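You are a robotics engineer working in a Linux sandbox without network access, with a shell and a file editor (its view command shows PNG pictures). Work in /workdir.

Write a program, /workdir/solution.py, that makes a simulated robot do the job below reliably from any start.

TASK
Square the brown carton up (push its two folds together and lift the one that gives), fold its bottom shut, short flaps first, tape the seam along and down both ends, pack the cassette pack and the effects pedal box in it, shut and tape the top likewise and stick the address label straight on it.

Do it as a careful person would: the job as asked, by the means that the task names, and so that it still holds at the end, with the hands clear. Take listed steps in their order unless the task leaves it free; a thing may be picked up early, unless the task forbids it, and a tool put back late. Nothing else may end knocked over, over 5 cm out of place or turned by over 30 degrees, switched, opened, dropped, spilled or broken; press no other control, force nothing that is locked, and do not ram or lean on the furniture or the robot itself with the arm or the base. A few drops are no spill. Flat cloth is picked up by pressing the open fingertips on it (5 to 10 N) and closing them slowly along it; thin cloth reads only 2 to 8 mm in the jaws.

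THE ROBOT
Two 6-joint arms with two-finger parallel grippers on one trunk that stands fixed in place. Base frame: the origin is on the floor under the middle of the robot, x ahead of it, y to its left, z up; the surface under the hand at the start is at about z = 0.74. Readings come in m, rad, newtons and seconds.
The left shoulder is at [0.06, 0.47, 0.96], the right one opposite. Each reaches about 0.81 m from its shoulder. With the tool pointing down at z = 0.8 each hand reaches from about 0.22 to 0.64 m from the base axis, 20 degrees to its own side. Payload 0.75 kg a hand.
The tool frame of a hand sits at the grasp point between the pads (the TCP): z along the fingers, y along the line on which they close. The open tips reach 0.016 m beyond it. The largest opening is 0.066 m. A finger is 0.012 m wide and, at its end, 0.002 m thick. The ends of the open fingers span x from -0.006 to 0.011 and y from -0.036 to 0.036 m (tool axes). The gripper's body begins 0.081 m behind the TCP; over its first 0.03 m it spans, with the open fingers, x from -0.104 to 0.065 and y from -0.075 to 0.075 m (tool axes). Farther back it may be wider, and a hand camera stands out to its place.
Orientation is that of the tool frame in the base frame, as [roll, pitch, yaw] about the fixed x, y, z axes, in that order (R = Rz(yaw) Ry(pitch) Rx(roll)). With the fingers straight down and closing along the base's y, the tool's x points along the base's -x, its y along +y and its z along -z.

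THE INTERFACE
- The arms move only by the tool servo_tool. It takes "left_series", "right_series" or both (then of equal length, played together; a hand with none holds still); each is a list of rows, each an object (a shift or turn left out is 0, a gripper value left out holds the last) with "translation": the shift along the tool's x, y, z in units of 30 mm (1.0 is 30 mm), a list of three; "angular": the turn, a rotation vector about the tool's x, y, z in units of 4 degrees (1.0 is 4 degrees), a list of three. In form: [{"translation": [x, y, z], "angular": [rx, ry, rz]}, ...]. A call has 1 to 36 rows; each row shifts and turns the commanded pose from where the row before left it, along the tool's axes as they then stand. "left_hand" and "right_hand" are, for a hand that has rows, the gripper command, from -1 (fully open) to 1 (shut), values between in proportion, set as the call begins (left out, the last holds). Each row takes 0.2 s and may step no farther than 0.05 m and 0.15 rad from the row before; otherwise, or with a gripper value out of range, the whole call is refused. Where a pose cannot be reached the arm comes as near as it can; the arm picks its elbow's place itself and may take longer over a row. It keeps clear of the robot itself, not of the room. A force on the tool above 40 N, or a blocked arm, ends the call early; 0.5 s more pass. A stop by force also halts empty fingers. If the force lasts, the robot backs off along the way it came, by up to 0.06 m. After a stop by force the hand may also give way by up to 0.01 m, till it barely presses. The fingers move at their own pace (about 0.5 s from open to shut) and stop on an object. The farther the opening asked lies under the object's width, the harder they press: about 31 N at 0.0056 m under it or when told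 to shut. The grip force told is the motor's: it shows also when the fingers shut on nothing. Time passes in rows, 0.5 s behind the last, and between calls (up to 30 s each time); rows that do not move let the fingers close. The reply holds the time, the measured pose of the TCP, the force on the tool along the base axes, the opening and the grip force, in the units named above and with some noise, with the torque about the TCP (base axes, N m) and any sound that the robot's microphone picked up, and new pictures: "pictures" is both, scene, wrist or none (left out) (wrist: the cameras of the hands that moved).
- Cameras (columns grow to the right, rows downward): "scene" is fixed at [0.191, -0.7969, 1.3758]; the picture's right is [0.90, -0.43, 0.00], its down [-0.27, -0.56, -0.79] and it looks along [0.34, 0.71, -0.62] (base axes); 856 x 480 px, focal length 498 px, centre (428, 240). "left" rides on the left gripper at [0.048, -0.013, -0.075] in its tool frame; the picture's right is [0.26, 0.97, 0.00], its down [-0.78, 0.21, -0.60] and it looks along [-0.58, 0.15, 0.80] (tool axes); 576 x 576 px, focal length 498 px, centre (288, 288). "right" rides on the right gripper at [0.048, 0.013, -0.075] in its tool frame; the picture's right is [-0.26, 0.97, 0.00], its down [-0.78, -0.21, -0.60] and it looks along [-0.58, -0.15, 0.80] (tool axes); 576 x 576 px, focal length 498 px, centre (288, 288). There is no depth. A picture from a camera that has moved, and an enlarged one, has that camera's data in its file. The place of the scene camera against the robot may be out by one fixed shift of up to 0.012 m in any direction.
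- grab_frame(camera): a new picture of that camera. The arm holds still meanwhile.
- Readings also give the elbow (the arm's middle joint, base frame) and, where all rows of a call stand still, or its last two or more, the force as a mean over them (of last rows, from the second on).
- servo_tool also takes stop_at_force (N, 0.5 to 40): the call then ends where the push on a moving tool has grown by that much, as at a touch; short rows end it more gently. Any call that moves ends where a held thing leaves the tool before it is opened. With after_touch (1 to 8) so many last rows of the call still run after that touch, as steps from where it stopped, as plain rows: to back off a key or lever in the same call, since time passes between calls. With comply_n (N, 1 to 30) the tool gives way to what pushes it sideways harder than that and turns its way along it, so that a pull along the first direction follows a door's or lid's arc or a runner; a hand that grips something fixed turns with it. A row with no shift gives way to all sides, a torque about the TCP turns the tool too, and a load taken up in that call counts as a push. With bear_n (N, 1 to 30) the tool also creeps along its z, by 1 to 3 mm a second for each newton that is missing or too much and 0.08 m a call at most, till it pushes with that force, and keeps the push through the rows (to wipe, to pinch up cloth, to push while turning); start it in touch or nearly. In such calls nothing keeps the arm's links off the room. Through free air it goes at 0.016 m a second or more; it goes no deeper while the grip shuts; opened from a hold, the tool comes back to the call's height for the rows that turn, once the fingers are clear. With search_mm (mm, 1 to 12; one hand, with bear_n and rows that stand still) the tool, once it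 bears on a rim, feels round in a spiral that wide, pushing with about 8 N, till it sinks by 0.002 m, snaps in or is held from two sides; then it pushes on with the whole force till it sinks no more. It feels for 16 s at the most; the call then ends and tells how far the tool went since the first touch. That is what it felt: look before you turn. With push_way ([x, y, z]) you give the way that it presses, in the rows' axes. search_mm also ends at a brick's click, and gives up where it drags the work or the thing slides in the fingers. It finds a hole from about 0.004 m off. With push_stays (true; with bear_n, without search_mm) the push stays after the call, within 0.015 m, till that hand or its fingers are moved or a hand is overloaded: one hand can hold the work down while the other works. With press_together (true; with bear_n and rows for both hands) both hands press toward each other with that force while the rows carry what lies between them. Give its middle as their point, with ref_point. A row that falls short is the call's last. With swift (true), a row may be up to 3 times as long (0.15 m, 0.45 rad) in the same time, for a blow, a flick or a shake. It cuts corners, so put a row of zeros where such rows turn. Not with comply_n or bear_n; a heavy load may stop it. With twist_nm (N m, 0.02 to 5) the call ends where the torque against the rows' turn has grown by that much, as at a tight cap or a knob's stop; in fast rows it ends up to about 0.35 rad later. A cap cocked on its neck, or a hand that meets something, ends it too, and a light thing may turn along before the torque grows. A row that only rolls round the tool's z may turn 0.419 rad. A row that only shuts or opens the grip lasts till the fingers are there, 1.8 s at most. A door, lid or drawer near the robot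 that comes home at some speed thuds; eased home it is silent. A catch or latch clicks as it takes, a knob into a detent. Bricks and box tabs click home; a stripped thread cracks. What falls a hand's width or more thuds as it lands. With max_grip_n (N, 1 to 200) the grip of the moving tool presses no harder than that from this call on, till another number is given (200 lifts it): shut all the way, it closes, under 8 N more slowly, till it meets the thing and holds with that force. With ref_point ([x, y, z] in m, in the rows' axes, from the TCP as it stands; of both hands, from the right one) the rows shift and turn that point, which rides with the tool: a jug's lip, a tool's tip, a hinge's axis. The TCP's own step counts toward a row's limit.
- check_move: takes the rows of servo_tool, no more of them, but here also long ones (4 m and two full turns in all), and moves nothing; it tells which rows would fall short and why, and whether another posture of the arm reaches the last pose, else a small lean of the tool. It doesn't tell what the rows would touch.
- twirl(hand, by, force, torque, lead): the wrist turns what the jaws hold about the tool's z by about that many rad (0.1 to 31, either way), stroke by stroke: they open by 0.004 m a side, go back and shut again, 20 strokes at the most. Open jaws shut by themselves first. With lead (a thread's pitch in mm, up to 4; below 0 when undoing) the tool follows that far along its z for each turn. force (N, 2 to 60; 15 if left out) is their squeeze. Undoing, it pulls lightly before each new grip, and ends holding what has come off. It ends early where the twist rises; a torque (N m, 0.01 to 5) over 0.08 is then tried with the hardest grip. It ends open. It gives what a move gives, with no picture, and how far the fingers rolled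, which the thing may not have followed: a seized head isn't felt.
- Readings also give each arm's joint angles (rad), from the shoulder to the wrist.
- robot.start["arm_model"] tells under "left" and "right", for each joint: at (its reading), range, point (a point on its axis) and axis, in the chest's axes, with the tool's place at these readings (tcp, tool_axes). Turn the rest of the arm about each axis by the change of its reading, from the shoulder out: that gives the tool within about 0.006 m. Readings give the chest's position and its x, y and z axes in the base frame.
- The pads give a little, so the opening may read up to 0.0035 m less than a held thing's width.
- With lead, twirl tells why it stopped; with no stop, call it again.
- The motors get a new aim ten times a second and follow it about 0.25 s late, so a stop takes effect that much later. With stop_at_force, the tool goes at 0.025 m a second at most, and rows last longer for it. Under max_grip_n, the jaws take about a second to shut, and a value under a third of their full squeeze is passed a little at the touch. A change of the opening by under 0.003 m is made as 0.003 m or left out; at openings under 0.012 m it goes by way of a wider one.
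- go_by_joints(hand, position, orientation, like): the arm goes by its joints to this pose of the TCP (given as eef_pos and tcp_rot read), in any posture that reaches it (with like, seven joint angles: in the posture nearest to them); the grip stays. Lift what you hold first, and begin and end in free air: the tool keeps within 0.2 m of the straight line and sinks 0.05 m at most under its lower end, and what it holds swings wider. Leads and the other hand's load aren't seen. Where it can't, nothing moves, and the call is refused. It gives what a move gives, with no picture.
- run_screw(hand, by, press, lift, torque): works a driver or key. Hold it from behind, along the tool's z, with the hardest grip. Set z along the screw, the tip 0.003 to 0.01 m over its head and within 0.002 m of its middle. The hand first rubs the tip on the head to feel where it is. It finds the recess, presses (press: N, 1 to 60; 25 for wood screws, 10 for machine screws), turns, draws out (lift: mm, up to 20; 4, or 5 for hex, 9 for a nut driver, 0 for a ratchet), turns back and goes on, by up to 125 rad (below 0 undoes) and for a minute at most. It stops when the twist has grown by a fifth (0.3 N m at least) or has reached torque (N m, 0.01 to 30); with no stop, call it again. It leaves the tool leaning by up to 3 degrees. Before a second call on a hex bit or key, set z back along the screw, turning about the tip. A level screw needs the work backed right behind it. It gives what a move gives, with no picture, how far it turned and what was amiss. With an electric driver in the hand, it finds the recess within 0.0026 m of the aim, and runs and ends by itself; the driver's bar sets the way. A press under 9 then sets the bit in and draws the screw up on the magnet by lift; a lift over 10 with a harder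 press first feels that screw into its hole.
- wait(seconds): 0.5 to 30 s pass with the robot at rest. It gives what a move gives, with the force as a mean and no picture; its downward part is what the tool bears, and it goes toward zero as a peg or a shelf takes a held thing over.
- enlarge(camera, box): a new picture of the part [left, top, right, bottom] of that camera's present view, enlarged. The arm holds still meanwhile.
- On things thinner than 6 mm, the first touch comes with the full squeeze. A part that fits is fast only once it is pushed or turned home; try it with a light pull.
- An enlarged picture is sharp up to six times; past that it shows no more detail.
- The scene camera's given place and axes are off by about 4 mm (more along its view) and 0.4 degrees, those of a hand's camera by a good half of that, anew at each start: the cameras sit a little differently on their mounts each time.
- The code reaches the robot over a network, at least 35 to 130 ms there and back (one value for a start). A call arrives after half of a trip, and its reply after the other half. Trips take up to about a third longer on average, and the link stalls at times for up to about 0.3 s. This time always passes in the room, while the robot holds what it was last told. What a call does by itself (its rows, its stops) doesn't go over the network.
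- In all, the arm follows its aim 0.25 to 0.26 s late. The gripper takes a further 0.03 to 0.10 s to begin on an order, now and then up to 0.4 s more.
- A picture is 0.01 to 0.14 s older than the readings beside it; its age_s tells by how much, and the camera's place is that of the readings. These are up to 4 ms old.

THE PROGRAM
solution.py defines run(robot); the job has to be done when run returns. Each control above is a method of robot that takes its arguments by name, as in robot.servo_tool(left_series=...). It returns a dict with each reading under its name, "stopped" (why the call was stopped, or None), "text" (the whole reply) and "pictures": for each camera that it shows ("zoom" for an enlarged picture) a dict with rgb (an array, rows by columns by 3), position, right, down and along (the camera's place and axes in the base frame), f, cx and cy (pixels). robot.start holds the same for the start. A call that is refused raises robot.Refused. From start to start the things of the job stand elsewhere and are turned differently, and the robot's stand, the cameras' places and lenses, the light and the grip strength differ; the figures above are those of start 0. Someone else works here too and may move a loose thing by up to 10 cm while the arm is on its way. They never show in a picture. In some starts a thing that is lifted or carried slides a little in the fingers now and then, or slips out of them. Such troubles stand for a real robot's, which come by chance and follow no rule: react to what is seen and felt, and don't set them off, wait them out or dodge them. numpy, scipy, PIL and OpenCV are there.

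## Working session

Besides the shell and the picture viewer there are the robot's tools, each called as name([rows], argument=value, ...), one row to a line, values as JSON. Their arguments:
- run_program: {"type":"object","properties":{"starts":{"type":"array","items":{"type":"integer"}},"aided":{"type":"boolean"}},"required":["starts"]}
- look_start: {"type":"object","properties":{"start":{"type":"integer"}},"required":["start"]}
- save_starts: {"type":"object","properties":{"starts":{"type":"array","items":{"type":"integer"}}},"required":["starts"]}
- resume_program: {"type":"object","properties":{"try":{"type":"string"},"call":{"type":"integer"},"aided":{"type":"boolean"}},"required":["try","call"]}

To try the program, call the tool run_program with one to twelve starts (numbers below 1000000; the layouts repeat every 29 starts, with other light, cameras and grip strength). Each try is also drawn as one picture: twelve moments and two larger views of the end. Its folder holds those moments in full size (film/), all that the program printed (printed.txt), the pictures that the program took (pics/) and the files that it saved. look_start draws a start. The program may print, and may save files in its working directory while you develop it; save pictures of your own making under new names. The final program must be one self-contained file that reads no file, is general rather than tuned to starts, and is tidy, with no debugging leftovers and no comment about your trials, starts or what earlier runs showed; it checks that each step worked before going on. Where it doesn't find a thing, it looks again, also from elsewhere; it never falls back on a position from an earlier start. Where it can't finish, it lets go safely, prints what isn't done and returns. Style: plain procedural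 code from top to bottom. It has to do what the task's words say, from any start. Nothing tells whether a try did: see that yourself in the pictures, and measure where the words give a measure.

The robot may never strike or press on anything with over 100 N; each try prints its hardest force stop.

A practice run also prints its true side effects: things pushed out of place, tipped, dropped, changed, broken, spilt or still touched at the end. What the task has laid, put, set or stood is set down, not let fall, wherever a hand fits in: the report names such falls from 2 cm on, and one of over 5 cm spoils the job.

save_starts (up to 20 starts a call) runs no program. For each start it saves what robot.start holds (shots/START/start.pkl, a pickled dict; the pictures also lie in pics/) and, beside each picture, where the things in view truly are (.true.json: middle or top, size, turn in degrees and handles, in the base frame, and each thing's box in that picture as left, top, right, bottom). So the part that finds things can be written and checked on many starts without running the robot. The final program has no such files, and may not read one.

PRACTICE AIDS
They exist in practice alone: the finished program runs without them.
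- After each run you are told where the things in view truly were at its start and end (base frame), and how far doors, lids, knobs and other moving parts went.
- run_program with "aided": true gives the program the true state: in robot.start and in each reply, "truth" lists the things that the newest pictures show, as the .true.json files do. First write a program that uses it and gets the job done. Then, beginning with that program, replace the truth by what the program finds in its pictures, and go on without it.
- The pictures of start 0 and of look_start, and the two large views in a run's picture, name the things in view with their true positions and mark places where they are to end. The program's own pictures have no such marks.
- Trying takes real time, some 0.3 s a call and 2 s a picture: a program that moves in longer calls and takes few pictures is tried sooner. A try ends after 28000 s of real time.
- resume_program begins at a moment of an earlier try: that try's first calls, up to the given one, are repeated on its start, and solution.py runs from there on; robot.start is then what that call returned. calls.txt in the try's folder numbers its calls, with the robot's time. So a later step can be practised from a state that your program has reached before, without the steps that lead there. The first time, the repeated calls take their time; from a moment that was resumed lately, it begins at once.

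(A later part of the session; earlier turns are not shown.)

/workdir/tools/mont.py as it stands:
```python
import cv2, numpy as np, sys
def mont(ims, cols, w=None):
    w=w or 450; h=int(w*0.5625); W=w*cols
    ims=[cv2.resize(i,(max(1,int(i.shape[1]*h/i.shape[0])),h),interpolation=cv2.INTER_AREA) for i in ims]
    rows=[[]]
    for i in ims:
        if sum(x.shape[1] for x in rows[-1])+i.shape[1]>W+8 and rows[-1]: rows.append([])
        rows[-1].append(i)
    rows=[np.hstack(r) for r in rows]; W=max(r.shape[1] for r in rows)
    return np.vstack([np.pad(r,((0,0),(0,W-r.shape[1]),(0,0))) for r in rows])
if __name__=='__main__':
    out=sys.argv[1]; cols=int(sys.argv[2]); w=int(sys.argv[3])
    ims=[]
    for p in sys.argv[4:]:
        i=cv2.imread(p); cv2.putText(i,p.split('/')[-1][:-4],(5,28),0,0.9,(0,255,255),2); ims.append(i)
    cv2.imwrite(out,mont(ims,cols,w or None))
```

```bash
cd /workdir; cat f/55_poses.py f/62_square.py f/90_run.py
```

```text
# ---------------------------------------------------------------- poses of the hands at the lying carton

def pinning(pose, inward, z):
    """The left fingertips at the near edge of the lowest flap."""
    o, (u, v, _) = axes_of(pose)[0], axes_of(pose)[1].T
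    side = -unit(v + 0.35 * u)
    return poised(o + u * 0.025 + v * (inward - 0.1255) + UP * z, frame(lean(side, 46), np.cross(UP, side)))


def lifting(pose, angle, radius=0.135):
    """The right hand, open round fold C, with its lower fingertip on the wall that swings up."""
    o, (u, v, _) = axes_of(pose)[0], axes_of(pose)[1].T
    tip = o + u * LONG / 2 - v * 0.02 + radius * (u * cos(angle) + UP * sin(angle))
    return poised(tip + UP * 0.001, frame(lean(u, 50), -v), y=-0.034)


def lifting_arc(pose, start, end):
    return [lifting(pose, angle) for angle in np.linspace(start, end, 2 + int(abs(end - start) / 8))]


def sliding(start, end, stir=0.02):
    """Poses of the flat carton on its way to another one. It only turns while it slides, so it is led in circles."""
    a, b = (at_height(pose, 0) + heading(pose[2]) * SHORT / 2 for pose in (start, end))
    by = wrap(end[2] - start[2])
    loops, poses = int((abs(by) + 10) / 14) if stir else 0, []
    for t in np.linspace(0, 1, 8 + 10 * loops):
        middle = b + (a - b) * (1 - t) ** (2 + loops) + (heading(360 * loops * t) - heading(0)) * stir * min(1, 4 * t)
        yaw = start[2] + by * t
        poses.append(vec(*(middle - heading(yaw) * SHORT / 2)[:2], yaw))
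    return vec(poses)


def dragging(pose, roll, z=0.0, force=0.0):
    """The right hand's open fingertips on the middle of the flat carton."""
    middle = at_height(pose, TABLE + 2 * BOARD + z) + heading(pose[2]) * SHORT / 2
    return (*poised(middle, frame(-UP, heading(pose[2] + roll))), -UP * force)


def dragging_way(start, end, roll, stir=0.02):
    return [dragging(start, roll, 0.05), *(dragging(pose, roll, 0, 8) for pose in sliding(start, end, stir))]


def raising(pose, site):
    """The right hand pinches the upper wall of the squared carton and stands it at the site, bottom up."""
    o, (u, v, _) = axes_of(pose)[0], axes_of(pose)[1].T
    half, level = (u * cos(pose[3]) + UP * sin(pose[3])) * HALF_SHORT, frame(v, u)
    middle = o + UP * BOARD / 2 + half
    poses = [(middle + half - v * back + UP * z, turn(-u, pitch) @ level)
             for back, z, pitch in ((0.16, 0.025, 12), (0.13, 0, 6), (0.09, 0, 0), (0.058, 0, 0))]
    for t in np.r_[np.linspace(0, 1, 11), 1]:
        tilt = 90 * min(1.25 * t, 1)
        Q = turn(UP, wrap(site[2] - pose[2]) * t) @ turn(-u, tilt)
        over = middle + (at_height(site, 0) - middle) * t + heading(-120) * 0.075 * sin(180 * t)
        z = TABLE + 0.1255 * sin(tilt) + 0.0785 * cos(tilt) + 0.02 * (len(poses) < 15) + 0.025 * sin(180 * t)
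        poses.append((at_height(over, z) + Q @ (half - v * 0.058), Q @ level))
    return poses


# ---------------------------------------------------------------- poses of the hands at the standing carton

TOP = 0.005                # the outside of the shut long flaps, above the rim
FLAP_SIDE = {NEAR: -1, FAR: 1}
CREASE = [(-0.055, 0.09, 35), (-0.02, 0.062, 35), (0.005, 0.062, 35), (0.02, 0.057, 35), (0.042, 0.04, 25),
          (0.048, 0, 22), (0.05, -0.03, 22)]
POKE = [(-0.05, 0.11), (-0.02, 0.062), (0.005, 0.062), (0.025, 0.057), (0.045, 0.038), (0.055, 0.01), (0.055, -0.01)]
UNPOKE = [(0.05, 0.005), (0.03, 0.02), (-0.005, 0.04), (-0.04, 0.06)]
SWING = 78
TAPE_EXIT = [(0.15, 0.03, 55), (0.09, 0.06, 58), (-0.04, 0.1, 70)]


def astride(wall, z, flap_angle=0.0):
    """The right hand astride the near wall or end B or, higher up, astride its flap. It leans to reach high."""
    inward, slant = np.clip(z, 0, FLAP) * sin(flap_angle), 200 * max(z - 0.05, 0)
    if wall == NEAR:
        return poised(on_carton(-0.045, inward - HALF_SHORT, z), frame(-UP, S.d))
    return poised(on_carton(inward - HALF_LONG, 0.012, z), frame(lean(-S.f, slant), -S.f))


def creasing(inward, z, slant, opening=WIDE):
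    """The left hand astride end A, with its inner fingertip at this place."""
    return poised(on_carton(HALF_LONG - inward, -0.037, z), frame(lean(S.d, slant), S.f), y=opening / 2)


def pinching(flap, inward, out, angle=None):
    """The left hand on a long flap, from end A."""
    hinge = on_carton(HALF_LONG - inward, FLAP_SIDE[flap] * HALF_SHORT, BOARD)
    upright = poised(hinge + UP * out, frame(lean(S.d, 80), -UP))
    return turned(upright, hinge, -FLAP_SIDE[flap] * S.d, S.pose[CARTON][flap] if angle is None else angle)


def swinging(flap, start, end):
    return [pinching(flap, 0.03, 0.057, angle) for angle in np.linspace(start, end, 2 + int(abs(end - start) / 8))]


def poking(inward, z):
    """The right hand's shut fingertips over end B."""
    side = unit(-S.d - S.f * np.clip((0.045 - inward) * 7, 0, 0.6))
    return poised(on_carton(inward - HALF_LONG, -0.012, z), frame(lean(side, 50), -UP))


def holding(s, z):
    """The left hand with a fingertip on each long flap."""
    return poised(on_carton(s, 0, TOP + z), frame(lean(S.d, 46), -UP), x=0.008)


def steadying(out, z):
    """The left hand's shut fingertips on the far long flap, beside the tape's way."""
    side = unit(S.d + S.f)
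    return poised(on_carton(0.05, 0.042, TOP + 0.001 + z) + side * out, frame(lean(side, 58), -UP))


def gun_grip(pose, z=0.0, back=0.0, cant=0.0):
    """The right hand on the gun's handle. Higher up, it may be drawn back by a share of the height."""
    p, R = axes_of(pose, GUN_HEIGHT + z)
    return (p + R @ vec(-0.043 - back * max(z - 0.03, 0), -0.017, -0.004),
            turn(R[:, 0], cant) @ frame(lean(-R[:, 0], 40), R[:, 0]))


def with_gun(p, R, force=NO_FORCE):
    """The hand's pose that puts the gun at this place."""
    hand = R @ S.gun[1].T
    return p - hand @ S.gun[0], hand, force


def taping(s, z, rise, along=0.0, up=0.0):
    """The gun's roller at s and z over the seam, with the handle rising toward end A, and a force."""
    R = frame(-S.f, -S.d * cos(rise) - UP * sin(rise))
    return with_gun(on_carton(s, 0, TOP + z) - R @ ROLLER, R, S.d * along + UP * up)


def tape_way():
    at, r = END + ROLLER_RADIUS, ROLLER_RADIUS
    return [taping(*key) for key in ((-0.17, 0.05, 80), (-0.15, -0.02, 110), (-at, -0.055, 125), (-at, -0.01, 125),
                                     (-0.098, 0.02, 80), (0.01, r, 70), (0.098, r, 45), (at + 0.012, 0.012, 38),
                                     (at, -0.055, 25), (at, -0.055, 55), (0.148, -0.065, 55), *TAPE_EXIT)]


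def clamping(h, middle, yaw, roll, gap=0.0, force=0.0):
    """The hands on the two ends: the right one is the pivot, and the left one rolls the carton."""
    d = heading(yaw)
    if h == LEFT:
        across = turn(d, roll - 25) @ UP
        R = frame(-d * cos(6 * across[2]) - across * sin(6 * across[2]), across)
    else:
        side = unit(UP - np.cross(d, UP))
        R = frame(d * cos(33) - side * sin(33), np.cross(d, side) * -np.sign(np.cross(d, side)[2]))
    return (*poised(middle - SIDE[h] * d * (END + gap + 0.001), R, x=0.001), SIDE[h] * d * force)


def flip_keys(pose, site):
    """The middle (x, y, z), yaw, roll, gap and force of the clamp that turns the carton over."""
    here, there, yaw = pose[:2], site[:2], pose[2] + wrap(site[2] - pose[2])
    return [*((*here, 0.848, pose[2], 0, gap, force) for gap, force in ((0.03, 0), (0.012, 0), (0, 0), (0, 10))),
            (*here, 0.88, pose[2], 0, 0, 10), *((*there, 0.91, yaw, roll, 0, 10) for roll in range(0, -181, -20)),
            *((*there, 0.8105, yaw, -180, gap, force) for gap, force in ((0, 10), (0, 0), (0.02, 0)))]


def flip_poses(h, keys):
    return [clamping(h, vec(key[:3]), *key[3:]) for key in keys]


LOAD_GRIP, LOAD_LIFT = {PEDAL: 0.047, CASSETTE: 0.066}, 0.225
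LOAD_WAY = {PEDAL: [(-0.055, 0.19, 19, 15), (-0.062, 0.04, 19, 15), (-0.062, 0.012, 19, 27), (-0.062, 0.001, 19, 27)],
            CASSETTE: [(0.008, 0.19, 0, 15), (0.008, 0.03, 0, 15), (0.008, 0.006, 0, 27), (-0.003, 0.006, 0, 27),
                       (-0.003, -0.001, 0, 27)]}


def loading_grip(name, pose, z=0.0):
    """The right hand on one of the goods. It leans toward the robot, and more so high up."""
    u = heading(pose[2]) * np.sign(heading(pose[2]) @ S.f)
    return at_height(pose, TABLE + LOAD_GRIP[name] + z) + u * 0.02, frame(lean(-u, 27 + 20 * (z > 0.1)), -UP)


def loading(name, s, z, tilt, slant):
    """One of the goods over the carton's floor, tilted about a lower edge so that the hand fits in."""
    edge = at_height(on_carton(s, 0.035, 0), FLOOR + z) + S.d * np.sign(tilt) * GOODS[name][1] / 2
    level = at_height(on_carton(s, 0.035, 0), FLOOR + z + LOAD_GRIP[name]), frame(lean(-S.f, slant), -UP)
    return turned(level, edge, -S.f, tilt)


def loading_way(name):
    return [loading(name, *key) for key in LOAD_WAY[name]]


def carrying(name, pose, z, by, slant, cant=0.0):
    """A hand on the top of one of the goods, leaning along it and across it. A far lean has the camera below."""
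    u = heading(pose[2] + by)
    p = at_height(pose, TABLE + GOODS[name][2] - 0.015 + shallower(cant) + z) + u * 0.045 * sin(slant) ** 2
    return p + np.cross(u, UP) * 0.01 * sin(cant), turn(u, cant) @ frame(lean(u, slant), u * np.sign(slant - 30))


def shallower(cant):
    return 0.0005 * abs(cant)


LABEL_SIDE = -0.034
LAY = [(0.03, 0.11), (0.027, 0.07), (0.027, 0.055), (0.035, 0.035), (0.041, 0.02), (0.043, 0.01)]


def label_grip(point, along, pitch, skew):
    """The left hand on the label's free end, from where the label runs along this way."""
    R = frame(lean(-along, 90 - pitch), np.cross(UP, along))
    return poised(point, R @ turn(vec(0, 1, 0), skew))


def peeling(pose, skew):
    along = -heading(pose[2])
    end = at_height(pose, FEEDER_TOP) - along * (LABEL_LENGTH / 2 - 0.013)
    return [label_grip(end - along * back + UP * z, along, 15, skew)
            for back, z in ((0.05, 0.05), (0.03, 0), (0, 0), (0.01, 0.003), (0.03, 0.01), (0.06, 0.02), (0.11, 0.04),
                            (0.11, 0.14))]


def laying(s, z, skew):
    return label_grip(on_carton(s, LABEL_SIDE, TOP + z), -S.d, 25, skew)


def dabbing(s, z):
    """The right hand's half open fingertips on the label."""
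    return poised(on_carton(s, LABEL_SIDE, TOP + z), frame(lean(-S.d, 8), -S.d))


# ---------------------------------------------------------------- squaring the carton up

def lay_out():
    """Clears the table's middle, and slides the flat carton to where both hands can open it."""
    for _ in range(6):
        start, place = S.pose[CARTON], squaring_place()
        make_room(np.vstack([swept(squaring_moves(place) + working_moves(S.site)), site_balls(S.site),
                             lying_balls(place, (100, 120, 140)), sliding_balls(start, place)]))
        if place is start:
            return
        twist = dragging_roll(start, place)[1]
        _, *way = reach_for(RIGHT, CARTON, lambda pose: dragging_way(pose, place, twist), WIDE)
        move(RIGHT, dragging(S.pose[CARTON], twist, 0.012), way[0], step=0.006)
        move(RIGHT, *way[1:], step=0.013, spin=3)
        move(RIGHT, dragging(place, twist), dragging(place, twist, 0.07), step=0.015)
        note(CARTON, place)
        look_again(CARTON, RIGHT)
        if norm((S.pose[CARTON] - place) * vec(1, 1, 0.002)) < 0.008:
            return


def pin_lower_flap():
    """The left fingertips go in between the carton's layers and hold the lower one down."""
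    _, table, _ = reach_for(LEFT, CARTON, lambda pose: squaring_moves(pose)[0][2], 0)
    pose = S.pose[CARTON]
    move(LEFT, moved(table, UP * 0.01), step=0.01)
    off = feel(LEFT, table, -UP * 4)
    move(LEFT, moved(pinning(pose, -0.014, 0.009), off), moved(pinning(pose, -0.01, 0.0062), off), step=0.003)
    settle(LEFT, 0.001)
    move(LEFT, moved(pinning(pose, 0.003, 0.0062), off), moved(pinning(pose, 0.009, 0.003), off), step=0.003)
    press(LEFT, -UP * 7)


def opening_angle(expected):
    """How far the lying carton is open, or None if it does not look open."""
    view, spread = close_up(at_height(S.pose[CARTON], TABLE + 0.07), 0.25), vec(0.004, 0.004, 2, 4)
    guesses = [vec(*S.pose[CARTON][:3], expected + by) for by in (-20, -10, 0, 10, 20) if expected + by > 15]
    pose, _, quality = best_fit([view], lying, guesses, spread, CARTON)
    if quality < GOOD_FIT or pose[3] < 15:
        return None
    note_carton(pose)
    return pose[3]


def lift_fold():
    """The right hand gets under fold C, and pushes it toward fold A and up."""
    pose = S.pose[CARTON]
    start = max(pose[3] - 15, 0) if len(pose) > 3 else 0
    hover, beside = moved(lifting(pose, start, 0.17), UP * 0.05), lifting(pose, start, 0.17)
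    if start:
        hover = moved(beside, heading(pose[2]) * 0.05)
    approach(RIGHT, hover, beside, *lifting_arc(pose, start, 145), grip_to=WIDE)
    if start:
        return move(RIGHT, beside, lifting(pose, start), step=0.012)
    look_again(CARTON, RIGHT)
    pose, S.contact[RIGHT] = S.pose[CARTON], vec(0, -0.034, TIP)
    move(RIGHT, moved(lifting(pose, 0, 0.165), UP * 0.01), step=0.01)
    off = feel(RIGHT, lifting(pose, 0, 0.165), -UP * 4)
    move(RIGHT, (*moved(lifting(pose, 0, 0.162), off), -UP), (*moved(lifting(pose, 0, 0.136), off), -UP), step=0.004)
    move(RIGHT, *lifting_arc(pose, 0, 55), step=0.006)
    take_up(RIGHT)
    if opening_angle(50) is None:
        move(RIGHT, *lifting_arc(pose, 55, 0), beside, hover, step=0.01)
        raise Trouble('the carton did not open')


def square_up():
    """Opens the carton, and folds it over so far that it springs back to a right angle."""
    if len(S.pose[CARTON]) == 3:
        lay_out()
        park(RIGHT)
    elif S.pose[CARTON][3] > 88:
        return
    pin_lower_flap()
    lift_fold()
    angle = S.pose[CARTON][3]
    for _ in range(8):
        pose = S.pose[CARTON]
        move(RIGHT, *lifting_arc(pose, angle - 5, S.over_fold), step=0.012)
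        pause(10)
        back = S.over_fold - 72
        move(RIGHT, *lifting_arc(pose, S.over_fold, back), step=0.012)
        angle = opening_angle(S.over_fold - 48)
        if angle is None:
            raise Trouble('the carton got away from the hands')
        if angle > 88.5:
            break
        S.over_fold = min(S.over_fold + max(0.65 * (90 - angle), 1.2), 150)
    shift(RIGHT, heading(pose[2]) * 0.07 + UP * 0.02)
    move(LEFT, pinning(pose, 0.008, 0.008), pinning(pose, -0.025, 0.035), step=0.008)
    draw_out(LEFT)
    park(LEFT)
    if abs(look_at_carton()[3] - 90) > 6:
        raise Trouble('the carton does not stay square')


def stand_up():
    """Stands the squared carton on its top flaps."""
    if len(S.pose[CARTON]) > 4:
        return
    poses = reach_for(RIGHT, CARTON, lambda pose: raising(pose, S.site), WIDE * 0.7)
    move(RIGHT, *poses[1:3], step=0.015)
    settle(RIGHT)
    move(RIGHT, poses[3], step=0.008)
    close_on(RIGHT, 'carton', 0.003, 0.0025)
    shear = 90 - S.pose[CARTON][3]
    move(RIGHT, *poses[4:-1], step=0.015, spin=4)
    settle(RIGHT)
    move(RIGHT, poses[-1], step=0.005)
    S.rim = BOTTOM_UP
    note_carton(vec(*S.site, shear, 0, 0, 0, 0))
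    leave_wall()
    look_at_carton(RIGHT)


# ---------------------------------------------------------------- the job

def get_to_know_the_table():
    calibrate()
    survey()
    choose_site()


def open_carton():
    attempt(square_up)
    attempt(stand_up)


def shut_and_tape():
    fold_flaps()
    attempt(tape_seam, tries=2)


def pack_goods():
    attempt(turn_over)
    for name in GOODS:
        attempt(pack, name)


def label_carton():
    attempt(take_label)
    stick_label()
    if abs(label_on_carton()[2]) > 6:
        raise Trouble('the label is not straight')
    for h in HANDS:
        park(h)


def run(robot):
    steps = [('finding the things', get_to_know_the_table), ('squaring the carton up', open_carton),
             ('shutting and taping the bottom', shut_and_tape), ('packing the goods', pack_goods),
             ('shutting and taping the top', shut_and_tape), ('sticking the label on', label_carton)]
    wake(robot)
    for k, (_, step) in enumerate(steps):
        try:
            step()
        except Exception as trouble:
            print(f'Stopped, since {trouble}. Not done: {", ".join(name for name, _ in steps[k:])}.')
            return give_up()
    print('The carton is packed, taped and labelled.')
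```

View /workdir/runs/113_start31/film.png

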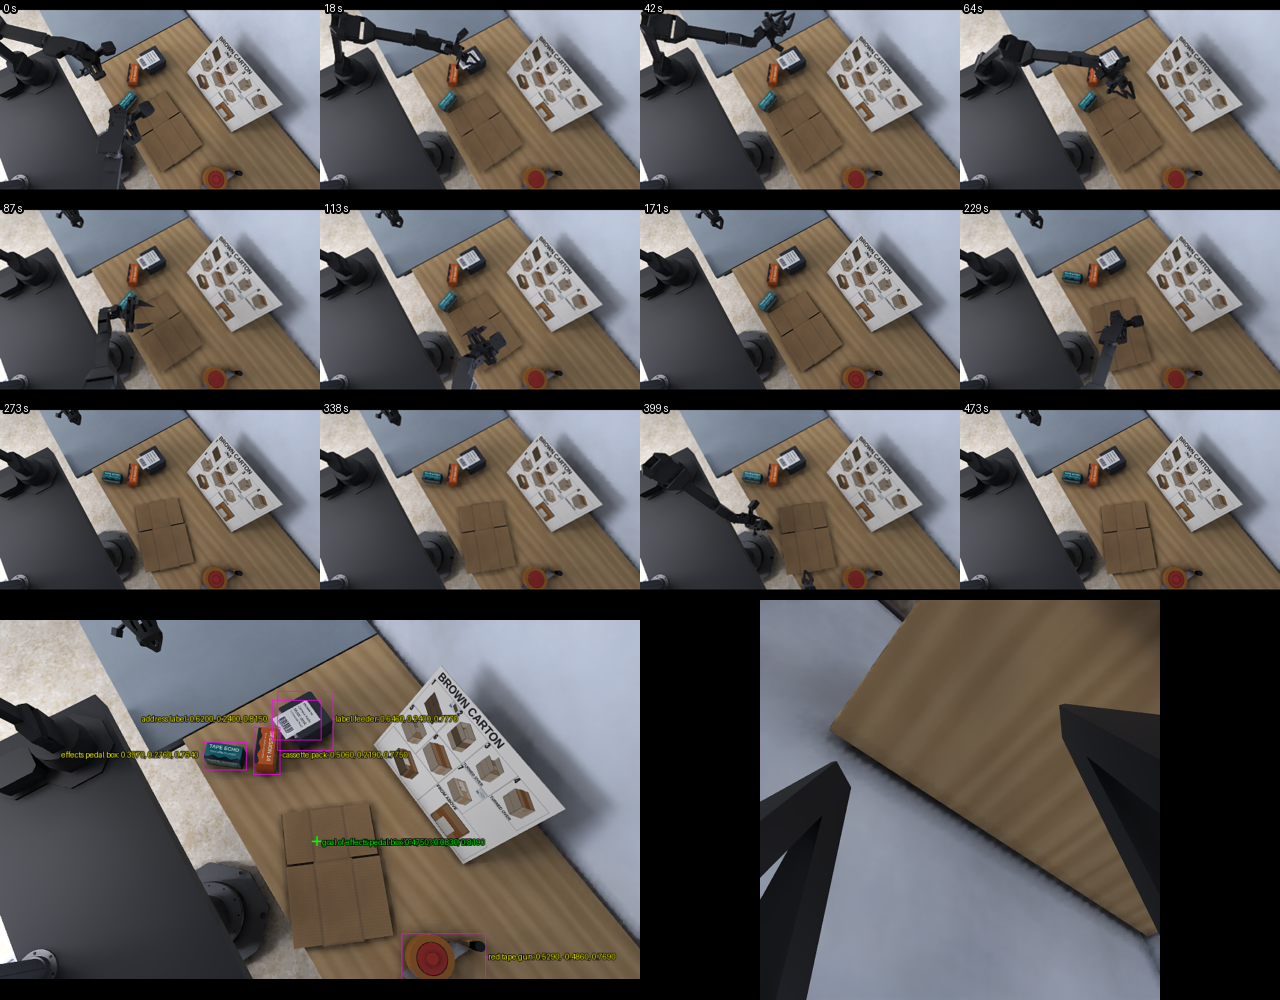

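```bash
cd /workdir; cat tools/ls.sh tools/lg.sh; tail -n 70 runs/113_start31/log.txt | cut -c1-220
```

```text
#!/bin/bash
# ls.sh RUN [pattern] : the notable lines of each try of a run
for d in /workdir/runs/$1_*/; do echo "== $d"; grep -E "${2:-TROUBLE|!!|GAVE|END|site|off |tape \[|label \[|packed|Error|locate}" $d/log.txt | cut -c1-${W:-170}; cat $d/printed.txt | cut -c1-200; done
#!/bin/bash
# lg.sh [lastN pics] [cols] [width] : log of the newest run + montage of its last pictures
d=$(ls -d /workdir/runs/*/ | sort | tail -1); echo $d; cat $d/log.txt $d/printed.txt | cut -c1-${W:-200} | tail -${T:-70}
[ -n "$1" ] && python3 /workdir/tools/mont.py /workdir/view/a.png ${2:-3} ${3:-480} $(ls $d/pics/*.png | grep -v '/000_' | tail -$1)
exit 0
[128]  > locate label
[128]  > locate effects pedal box
[128]  > locate cassette pack
[128] > choose_site
[128]       site [  0.45  -0.15 130.  ] edges 0.32 0.404 car [ 2.5  1.2 -0.1] cas [2.7 0.6 1. ] eff [ 1.4  1.7 -0.6] lab [ 2.   0.4 -0.1] tap [  4.6  36.4 -56.6]
[128] > open_carton
[128]  > square_up
[128]   > lay_out
[128]       place eff None 27 [  0.398   0.278 -41.711]
[128]    > carry effects pedal box
[133]       see effects  [ 0.401  0.102 19.429] err [0.5 0.3 0.4] q0.34
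[147]       see effects  [  0.4     0.278 -41.779] err [2.6 1.9 0.2] q0.29
[153]       see carton [  0.493  -0.054 -89.942] err [2.7 0.9 0.1] q0.29
[158]       see carton [   0.483   -0.062 -108.05 ] err [ 2.9  0.1 -0. ] q0.28
[160]   > pin_lower_flap
[165]       see carton [   0.483   -0.06  -108.146] err [ 3.4  1.6 -0.1] q0.27
[168]       feel left [0.  0.  1.5] lag [-0.3 -1.  -0.1]
[172]   > lift_fold
[177]       see carton [   0.49    -0.064 -110.151] err [ 1.9  1.8 -0.2] q0.28
[180]       feel right [ 0.   0.  -1.1] lag [ 3.3 -0.   0. ]
[181]   !! servo_tool stopped in row 7 (right hand): the force on the tool passed its limit 
[181]    TROUBLE a hand met something ['lift_fold:2077', 'move:411', 'play:2601', 'play:395', 'was_stopped:361']
[181]  > let_go
[193]  > check_table
[195]       see carton [   0.501   -0.074 -110.765] err [3.5 0.9 0.2] q0.31
[195]  > square_up
[195]   > lay_out
[200]       see carton [   0.5     -0.075 -110.679] err [2.1 0.4 0.3] q0.29
[205]       see carton [   0.491   -0.075 -110.803] err [ 1.5 -0.2  0.2] q0.28
[207]   > pin_lower_flap
[212]       see carton [   0.492   -0.074 -111.003] err [ 3.   1.3 -0. ] q0.29
[215]       feel left [0.  0.  1.6] lag [ 0.4 -0.1 -0.1]
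[221]   > lift_fold
[226]       see carton [   0.498   -0.08  -112.279] err [ 2.3  0.9 -0.3] q0.27
[229]       feel right [ 0.   0.  -0.8] lag [ 2.9  0.6 -0. ]
[230]   !! servo_tool stopped in row 8 (right hand): the force on the tool passed its limit 
[230]    TROUBLE a hand met something ['lift_fold:2077', 'move:411', 'play:2601', 'play:395', 'was_stopped:361']
[230]  > let_go
[242]  > check_table
[244]       see carton [   0.51    -0.09  -113.153] err [ 2.   1.6 -0.2] q0.32
[244]  > square_up
[244]   > lay_out
[249]       see carton [   0.51    -0.091 -113.04 ] err [ 1.8  0.6 -0. ] q0.29
[254]       see carton [   0.492   -0.082 -111.895] err [2.  0.2 0.1] q0.28
[256]   > pin_lower_flap
[261]       see carton [   0.493   -0.08  -112.001] err [ 2.6  1.6 -0. ] q0.29
[264]       feel left [0.  0.  1.9] lag [ 0.7 -0.6 -0.1]
[270]   > lift_fold
[275]       see carton [   0.498   -0.087 -113.019] err [ 2.4  0.8 -0. ] q0.28
[278]       feel right [ 0.   0.  -0.8] lag [2.2 0.1 0.2]
[279]   !! servo_tool stopped in row 6 (right hand): the force on the tool passed its limit 
[279]    TROUBLE a hand met something ['lift_fold:2077', 'move:411', 'play:2601', 'play:395', 'was_stopped:361']
[279]  > let_go
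[291]  > check_table
[293]       see carton [   0.508   -0.096 -113.475] err [2.5 0.7 0.5] q0.31
[293]  > square_up
[293]   > lay_out
[298]       see carton [   0.509   -0.097 -113.453] err [2.6 0.4 0.5] q0.28
[303]       see carton [   0.503   -0.087 -113.63 ] err [1.6 0.1 0.4] q0.29
[305]   > pin_lower_flap
[310]       see carton [   0.503   -0.086 -113.783] err [2.5 1.  0.2] q0.30
[313]       feel left [0.  0.  1.5] lag [ 0.8 -1.1 -0.2]
[319]   > lift_fold
[324]       see carton [   0.508   -0.091 -114.645] err [1.7 0.8 0.4] q0.29
[327]       feel right [ 0.   0.  -1.1] lag [ 1.2 -0.7  0. ]
[328]   !! servo_tool stopped in row 7 (right hand): the force on the tool passed its limit 
[328]    TROUBLE a hand met something ['lift_fold:2077', 'move:411', 'play:2601', 'play:395', 'was_stopped:361']
[328] GAVE 
[328] > let_go
[340] END cpu 86
```

```bash
cd /workdir; cat f/58_places.py f/60_carry.py
```

```text
# ---------------------------------------------------------------- choosing places
# A move is (hand, opening, poses).

LOOSE = (CARTON, *GOODS)


def drooping_gun():
    """How the gun sits in the hand when its heavy head has sunk between the fingers."""
    (p, R), (p2, R2) = gun_grip(np.zeros(3)), axes_of(np.zeros(3), GUN_HEIGHT)
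    R = turn(R[:, 1], 15) @ R
    return R.T @ (p2 - p), R.T @ R2


def squaring_moves(pose):
    return [(LEFT, 0, [pinning(pose, -0.016, 0.035), pinning(pose, -0.016, 0), pinning(pose, 0.01, 0.003)]),
            (RIGHT, WIDE, [moved(lifting(pose, 0, 0.17), UP * 0.05), lifting(pose, 0, 0.17), *lifting_arc(pose, 0, 145)]),
            (RIGHT, WIDE, raising(vec(*pose[:3], 90), S.site))]


def working_moves(site):
    """What the hands do with the carton when it stands at the site."""
    moves = [(h, WIDE * (h == LEFT), flip_poses(h, flip_keys(site, site))) for h in HANDS]
    for rim in (BOTTOM_UP, UPRIGHT):
        S.c, S.d, S.f = at_height(site, rim), heading(site[2]), heading(site[2] - 90)
        moves += [(LEFT, 0.04, [pinching(flap, -0.05, 0.075, 0), *swinging(flap, 0, SWING)]) for flap in FLAP_SIDE]
        moves += [(RIGHT, 0.033, [astride(wall, z) for z in (0.11, 0.05, -0.007)]) for wall in (NEAR, END_B)]
        moves += [(LEFT, WIDE, [creasing(*key) for key in CREASE]),
                  (RIGHT, 0, [poking(*key) for key in POKE]), (LEFT, WIDE, [holding(0.1, 0.09), holding(0.06, 0)]),
                  (LEFT, 0, [steadying(0.05, 0.04), steadying(0, 0)]), (RIGHT, 0.03, tape_way())]
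    moves += [(RIGHT, WIDE, loading_way(name)) for name in GOODS]
    return moves + [(LEFT, 0.01, [laying(*key, 0) for key in LAY]), (RIGHT, 0.04, [dabbing(-0.05, 0.04), dabbing(0.05, 0)])]


def best_plan(h, opening, poses, skip):
    """The best postures for a move, and their worth: it is below 0 where the move leaves no margin."""
    def plan_worth(plan):
        return min(ease(h, plan) - 0.1, 10 * (clearance(h, plan, (*skip, 'arm', 'table'), opening).min() - 0.008),
                   5 * (0.598 - norm(links(h, plan)[3] - SHOULDER[h]).max()))
    return max(((plan, plan_worth(plan)) for plan in plans(h, poses)), key=lambda found: found[1], default=(None, -1))


def worth(moves, skip=LOOSE):
    return min(best_plan(*move_, skip)[1] for move_ in moves)


def swept(moves):
    """The balls near the table that the arms fill in these moves."""
    balls = []
    for h, opening, poses in moves:
        plan = best_plan(h, opening, poses, LOOSE)[0]
        if plan is not None:
            centres, radii = arm_balls(h, plan, opening)
            balls += list(np.column_stack([centres.reshape(-1, 3), np.tile(radii, len(plan))]))
    return vec([ball for ball in balls if ball[2] - ball[3] < TABLE + 0.1]).reshape(-1, 4)


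def lying_balls(pose, angles):
    """Points all over the lying carton, as it is opened to these angles."""
    faces = np.vstack([lying(vec(*pose[:3], angle))[0] for angle in angles])
    shares = grid(*[np.linspace(0, 1, 6)] * 2)
    points = faces[:, :1] + shares @ (faces[:, [1, 3]] - faces[:, :1])
    return np.pad(points.reshape(-1, 3), ((0, 0), (0, 1)))


def sliding_balls(start, end):
    """Points all over the flat carton, as it is slid from one pose to another."""
    sheet = grid(np.linspace(-LONG / 2, LONG / 2 + SHORT, 13), np.linspace(-0.126, 0.126, 9), [TABLE + 0.008])
    return np.pad(placed(sheet, sliding(start, end)[2:]).reshape(-1, 3), ((0, 0), (0, 1)))


def gap_to(balls, boxes):
    return min((box_distance(balls[:, :3], box) - balls[:, 3]).min() for box in boxes)


def fixed_boxes():
    return [box for name, boxes in S.things.items() if name not in LOOSE for box in boxes]


def edge_gap(points):
    """How far the points stay within the table's edges."""
    return min(points[:, 0].min() - S.near_edge, S.left_edge - points[:, 1].max())


def site_balls(site):
    return balls_in(block(*axes_of(site), (-END, -0.1, 0), (END, 0.1, 0.1)), 0.02)


def choose_site():
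    """The place at which both hands work best on the standing carton."""
    def site_worth(site):
        corners = placed(grid((-END, END), (-HALF_SHORT, HALF_SHORT), [0]), site)
        return min(worth(working_moves(site)), 10 * (edge_gap(corners) + 0.015),
                   10 * (gap_to(site_balls(site), fixed_boxes()) - 0.01))

    S.gun = drooping_gun()
    S.site = max(grid((0.43, 0.44, 0.45, 0.46), (-0.135, -0.15, -0.165), [130]), key=site_worth)


def squaring_room(pose):
    """The room for the left fingertips on the table, and for the walls as they are folded over."""
    return min(edge_gap(placed(vec([[0.025, -0.142, 0]]), pose)) - 0.003,
               gap_to(lying_balls(pose, (0, 100, 120, 138)), fixed_boxes()))


def best_pose(value, low, high, count):
    """Searches a range for the pose of the highest value. value(pose, best) may cut a hopeless case short."""
    best = (-np.inf, None)
    for k in range(count):
        near = 2 * k > count and best[1] is not None
        pose = best[1] + S.rng.normal(0, 1.5 - k / count, 3) * vec(0.01, 0.01, 4) if near else S.rng.uniform(low, high)
        best = max(best, (value(pose, best[0]), pose), key=lambda found: found[0])
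    return best


def dragging_roll(start, end):
    """The best roll of the right hand for sliding the flat carton, after its worth."""
    return max((worth([(RIGHT, WIDE, dragging_way(start, end, roll, 0))]), roll) for roll in (0, 90, 180, 270))


def squaring_place():
    """The pose at which to open the flat carton: its present one if that will do."""
    def margin(pose):
        return min(squaring_room(pose), worth(squaring_moves(pose)) / 10 + 0.004, 0.02)

    def value(pose, best):
        cost = norm(pose[:2] - start[:2]) / 50 + abs(wrap(pose[2] - start[2])) / 25000
        if min(squaring_room(pose), 0.02) - cost < best or not postures(LEFT, *pinning(pose, 0.01, 0)):
            return -np.inf
        found = gap_to(sliding_balls(start, pose), fixed_boxes()) + 0.005
        found = min(found, margin(pose)) if found - cost > best else found
        return (min(found, dragging_roll(start, pose)[0] / 10 + 0.015) if found - cost > best else found) - cost

    start = S.pose[CARTON]
    if margin(start) > 0.009:
        return start
    found, pose = best_pose(value, (0.41, -0.22, -128), (0.52, -0.05, -90), 500)
    return pose if found > margin(start) + 0.002 else start


def grips_on(name, pose, hands=HANDS):
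    """The ways to take hold of one of the goods, best first: (worth, hand, turn, slant, cant)."""
    leans, found = [*product((0, 14, 28, 42, 55), [0]), *product((0, 28, 52), (5, -5, 9, -9, 14, -14))], []
    for (slant, cant), h, by in product(leans, hands, (0, 180)):
        poses = [carrying(name, pose, z, by, slant, cant) for z in (0, 0.07)]
        if all(postures(h, *each) for each in poses):
            value = min(worth([(h, WIDE, poses)], [name]), 0.12) - slant / 1000 - abs(cant) / 250 - cant ** 2 / 1500
            found.append((value, h, by, slant, cant))
    return sorted((each for each in found if each[0] > -0.2), reverse=True)


def carrying_way(name, end, grips):
    """The best way to move one of the goods: (worth, hand, the hand's pose at the thing, its poses on the way)."""
    best, start = (-1,), S.pose[name]
    for (value, h, by, slant, cant), by_then in product(grips, (0, 180)):
        pose_at = partial(carrying, name, by=by, slant=slant, cant=cant)
        poses = [pose_at(start, 0), pose_at(start, 0.07),
                 *(carrying(name, end, z + shallower(cant), by_then, slant) for z in (0.07, 0))]
        cost = abs(wrap(end[2] + by_then - start[2] - by)) / 5000 + (grips[0][0] - value) / 2 + max(-value, 0) / 2
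        if 0.12 - cost > best[0] and all(postures(h, *pose) for pose in poses[2:]):
            value = min(0.12, worth([(h, WIDE, poses[2:])], [name]), worth([(h, WIDE, poses)], S.things) + 0.06)
            if value > -0.04 and value - cost > best[0]:
                best = value - cost, h, pose_at, poses
    return best


def room_at(name, pose, zone):
    """How far one of the goods would stay from the zone (balls), the other things and the table's edges."""
    box = boxes_of(name, pose)[0]
    corners = faces_of(box).reshape(-1, 3)
    others = [other for key, boxes in S.things.items() if key != name for other in boxes]
    return min(gap_to(zone, [box]) if len(zone) else 1, gap_to(balls_in(box, 0.012), others) - 0.01, edge_gap(corners) + 0.01)


def loading_worth(name, pose):
    poses = [loading_grip(name, pose), loading_grip(name, pose, LOAD_LIFT)]
    value = worth([(RIGHT, WIDE, poses)], [name])
    return min(value, worth([(RIGHT, WIDE, poses + loading_way(name))])) if value > -1 else value


def handing_worth(name, pose):
    return max((value for value, *_ in grips_on(name, pose, [RIGHT])), default=-1)


def new_place(name, zone, use=None):
    """The margin that is left at the best place outside the zone for one of the goods, and that place.

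    use(name, pose) gives the worth of a place for what the right hand is to do next.
    """
    def value(pose, best):
        cost = 0.02 * norm(pose[:2] - S.pose[name][:2])
        margin = 0.02 if use else 0.03
        for limit in (lambda: room_at(name, pose, zone),
                      lambda: use(name, pose) / 10 + 0.008 if use else 1,
                      lambda: carrying_way(name, pose, grips)[0] / 8 + 0.018):
            if margin - cost > best:
                margin = min(margin, limit())
        return margin - cost

    grips = grips_on(name, S.pose[name])
    if not grips:
        raise Trouble(f'the {name} is out of reach')
    low = -0.75 if any(h == RIGHT for _, h, *_ in grips) else -0.05
    return best_pose(value, (S.near_edge, low, -90), (0.62, 0.2 if use else S.left_edge, 90), 1200)


def best_gun_grip():
    """The variant of gun_grip that keeps the wrist farthest from its limits."""
    def grip_worth(pose_at):
        return min(worth([(RIGHT, 0.05, [pose_at(S.pose[GUN], z) for z in (0.12, 0.03, 0)])], [GUN]), 0.12)
    return max((partial(gun_grip, back=back, cant=cant) for cant in (0, 3, -3, 6, -6) for back in (0, 0.8)), key=grip_worth)


def gun_return():
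    """The right hand's pose for laying the gun down, and the gun's. It is turned a little if the wrist needs that."""
    def return_worth(option):
        return min(worth([(RIGHT, 0.05, [moved(option[0], UP * 0.11), option[0]])], []), 0.1)

    poses = [S.pose[GUN] + vec(0, 0, by) for by in (0, 6, -6, 12, -12, 18)]
    return max(((with_gun(*axes_of(pose, GUN_HEIGHT))[:2], pose) for pose in poses), key=return_worth)


def label_way(pose, skew):
    return [*peeling(pose, skew), *(laying(*key, skew) for key in LAY)]


def label_skew():
    """The angle at which the left hand best takes the label and lays it on."""
    def skew_worth(skew):
        way = label_way(S.pose[LABEL], skew)
        peel, lay = worth([(LEFT, 0.03, way[:-len(LAY)])], [LABEL]), worth([(LEFT, 0, way[-len(LAY):])])
        return min(peel, lay, 0.12) + 0.15 * bool(plans(LEFT, way)) - abs(skew) / 1000
    return max(np.arange(-45, 46, 7.5), key=skew_worth)


# ---------------------------------------------------------------- picking up and setting down

WEIGHT = {PEDAL: 2.5, CASSETTE: 2.0, GUN: 2.5}


def has_moved(before, now):
    return norm((now - before)[:3] * vec(1, 1, 0.002)) > 0.02


def reach_for(h, name, poses_at, opening):
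    """Takes the hand to the first of its poses at a thing, and gives them anew after a look from there."""
    before = S.pose[name]
    approach(h, *poses_at(before), grip_to=opening)
    if name == CARTON and len(before) > 3:
        look_at_carton(h)
    else:
        look_again(name, h)
    if has_moved(before, S.pose[name]):
        raise Trouble(f'the {name} is not where it was')
    poses = poses_at(S.pose[name])
    if norm(aim(h)[0] - poses[0][0]) > 0.03:
        approach(h, *poses, grip_to=opening)
    return poses


def close_on(h, what, width, tolerance):
    """Shuts the jaws, and opens them again if they have not met a thing of this width."""
    opening = S.width[h]
    grip(h, 0)
    if abs(S.width[h] - width) > tolerance:
        grip(h, opening)
        raise Trouble(f'the {h} hand missed the {what}')
    S.gripped[h] = S.width[h]


def pick(h, name, pose_at, opening, width, onward=()):
    """Grips a thing. pose_at(pose, z) gives the hand's pose at z over its grip."""
    def poses_at(pose):
        return [*(pose_at(pose, z) for z in (0.07, 0.042, 0.014, 0)), *onward]

    over, near, half, down, *_ = reach_for(h, name, poses_at, opening)
    move(h, near)
    settle(h)
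    for pose in (half, down):
        move(h, pose, step=0.01)
        if lag(h)[2] < -0.008:
            move(h, over, step=0.01)
            raise Trouble(f'a finger came down on the {name}')
    close_on(h, name, width, 0.005)
    balls = in_tool(h, np.vstack([balls_in(box, 0.014) for box in S.things.pop(name)]))
    take_up(h, balls, WEIGHT[name], balls[:, :3].mean(0))
    S.held[h] = name, down, opening


def haul(h, end):
    """Carries a thing over to a pose, as low as is safe."""
    for z in (0.03, 0.06, 0.1, 0.15, 0.2):
        poses = [(at_height(aim(h)[0], end[0][2] + z), aim(h)[1]), moved(end, UP * z)]
        plan = follow(h, S.goal[h], path(h, *poses))
        if is_smooth(plan) and clearance(h, plan[len(path(h, poses[0])) - 1:]).min() > 0.012:
            return move(h, *poses)
    shift(h, UP * max(end[0][2] + 0.1 - aim(h)[0][2], 0))
    approach(h, moved(end, UP * 0.1), end)


def set_down(h, end, pose):
    """Sets the held thing down at its new pose, for which the hand has to be at the end pose."""
    haul(h, end)
    move(h, moved(end, UP * 0.015))
    settle(h)
    move(h, moved(end, -UP * 0.002), step=0.005)
    name, _, opening = S.held.pop(h)
    take_up(h)
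    note(name, pose)
    move(h, end, end, grip=opening)
    shift(h, UP * 0.07, step=0.015)
    look_again(name, h)


def carry(name, place):
    """Moves one of the goods to a place."""
    _, *way = carrying_way(name, place, grips_on(name, S.pose[name]))
    if not way:
        raise Trouble(f'the {name} cannot be moved')
    h, pose_at, poses = way
    park(OTHER[h])
    pick(h, name, pose_at, WIDE, GOODS[name][1] - 0.0015, poses[1:])
    set_down(h, poses[-1], place)
    park(h)


def make_room(zone):
    """Moves the goods that stand in the zone out of it. If there is no good place, they are gripped anew on the way."""
    for _ in range(6):
        gaps = {name: gap_to(zone, S.things[name]) for name in GOODS if name in S.things}
        names = [name for name, gap in gaps.items() if gap < 0.008]
        options = [(*new_place(name, zone), name) for name in names]
        options = [option for option in options if option[0] > gaps[option[2]] + 0.003]
        if all(margin < 0.006 for margin, _, _ in options):
            relays = [(*new_place(name, (), handing_worth), name) for name in names if handing_worth(name, S.pose[name]) < -0.02]
            options = [relay for relay in relays if relay[0] > 0.004] or options
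        if not options:
            return
        _, place, name = max(options, key=lambda option: option[0])
        carry(name, place)


def let_go():
    """Ends all pushing, puts back what is still held, and takes both hands away."""
    for h in HANDS:
        S.gripped[h] = 0
        play({h: [where(h)] * 2})
        if h in S.way_out:
            move(h, *S.way_out.pop(h), step=0.008)
    if len(S.pose.get(CARTON, ())) > 4 and not is_taped():
        note_carton(np.minimum(S.pose[CARTON], vec(*[np.inf] * 4, 45, 180, 45, 180)))
    for h in HANDS:
        if h in S.held and S.width[h] > 0.012:
            name, pose, _ = S.held[h]
            set_down(h, *(gun_return() if name == GUN else (pose, S.pose[name])))
        elif h in S.held:
            name = S.held.pop(h)[0]
            note(name, vec(*where(h)[0][:2], S.pose[name][2]))
        take_up(h)
        if clearance(h, S.q[h], ['arm', 'trunk'])[0] < S.gap:
            move(h, aim(h), aim(h), grip=max(S.width[h], 0.02))
            draw_out(h)
    for h in HANDS:
        park(h)


def give_up():
    """Lets go as well as the arms can."""
    for _ in range(3):
        try:
            return let_go()
        except (Trouble, S.robot.Refused) as trouble:
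            print(f'The hands are not clear yet, since {trouble}.')


def draw_out(h):
    """Draws the fingers back along their length, or else upward, till they are clear of everything."""
    for _ in range(8):
        if clearance(h, S.q[h], ['arm', 'trunk'])[0] > S.gap or not back_off(h, 0.025, along=1.0):
            return


def check_table():
    """Looks whether everything on the table is still where it was."""
    for h in HANDS:
        park(h)
    view = picture(SCENE)
    for name in [name for name in (GUN, LABEL, *GOODS) if name in S.things]:
        if resembles(view, name, S.pose[name]) is False:
            look_again(name)
    if len(S.pose[CARTON]) == 3:
        look_again(CARTON)
    else:
        look_at_carton(expect=None if is_taped() else dict(list(enumerate(S.pose[CARTON]))[4:]))


def attempt(step, *details, tries=4):
    """Does a step, and begins it afresh when it has gone wrong."""
    for tried in range(1, tries + 1):
        try:
            if tried > 1:
                let_go()
                check_table()
            return step(*details)
        except Trouble as trouble:
            if tried == tries:
                raise
            print(f'Trying again, since {trouble}.')
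```

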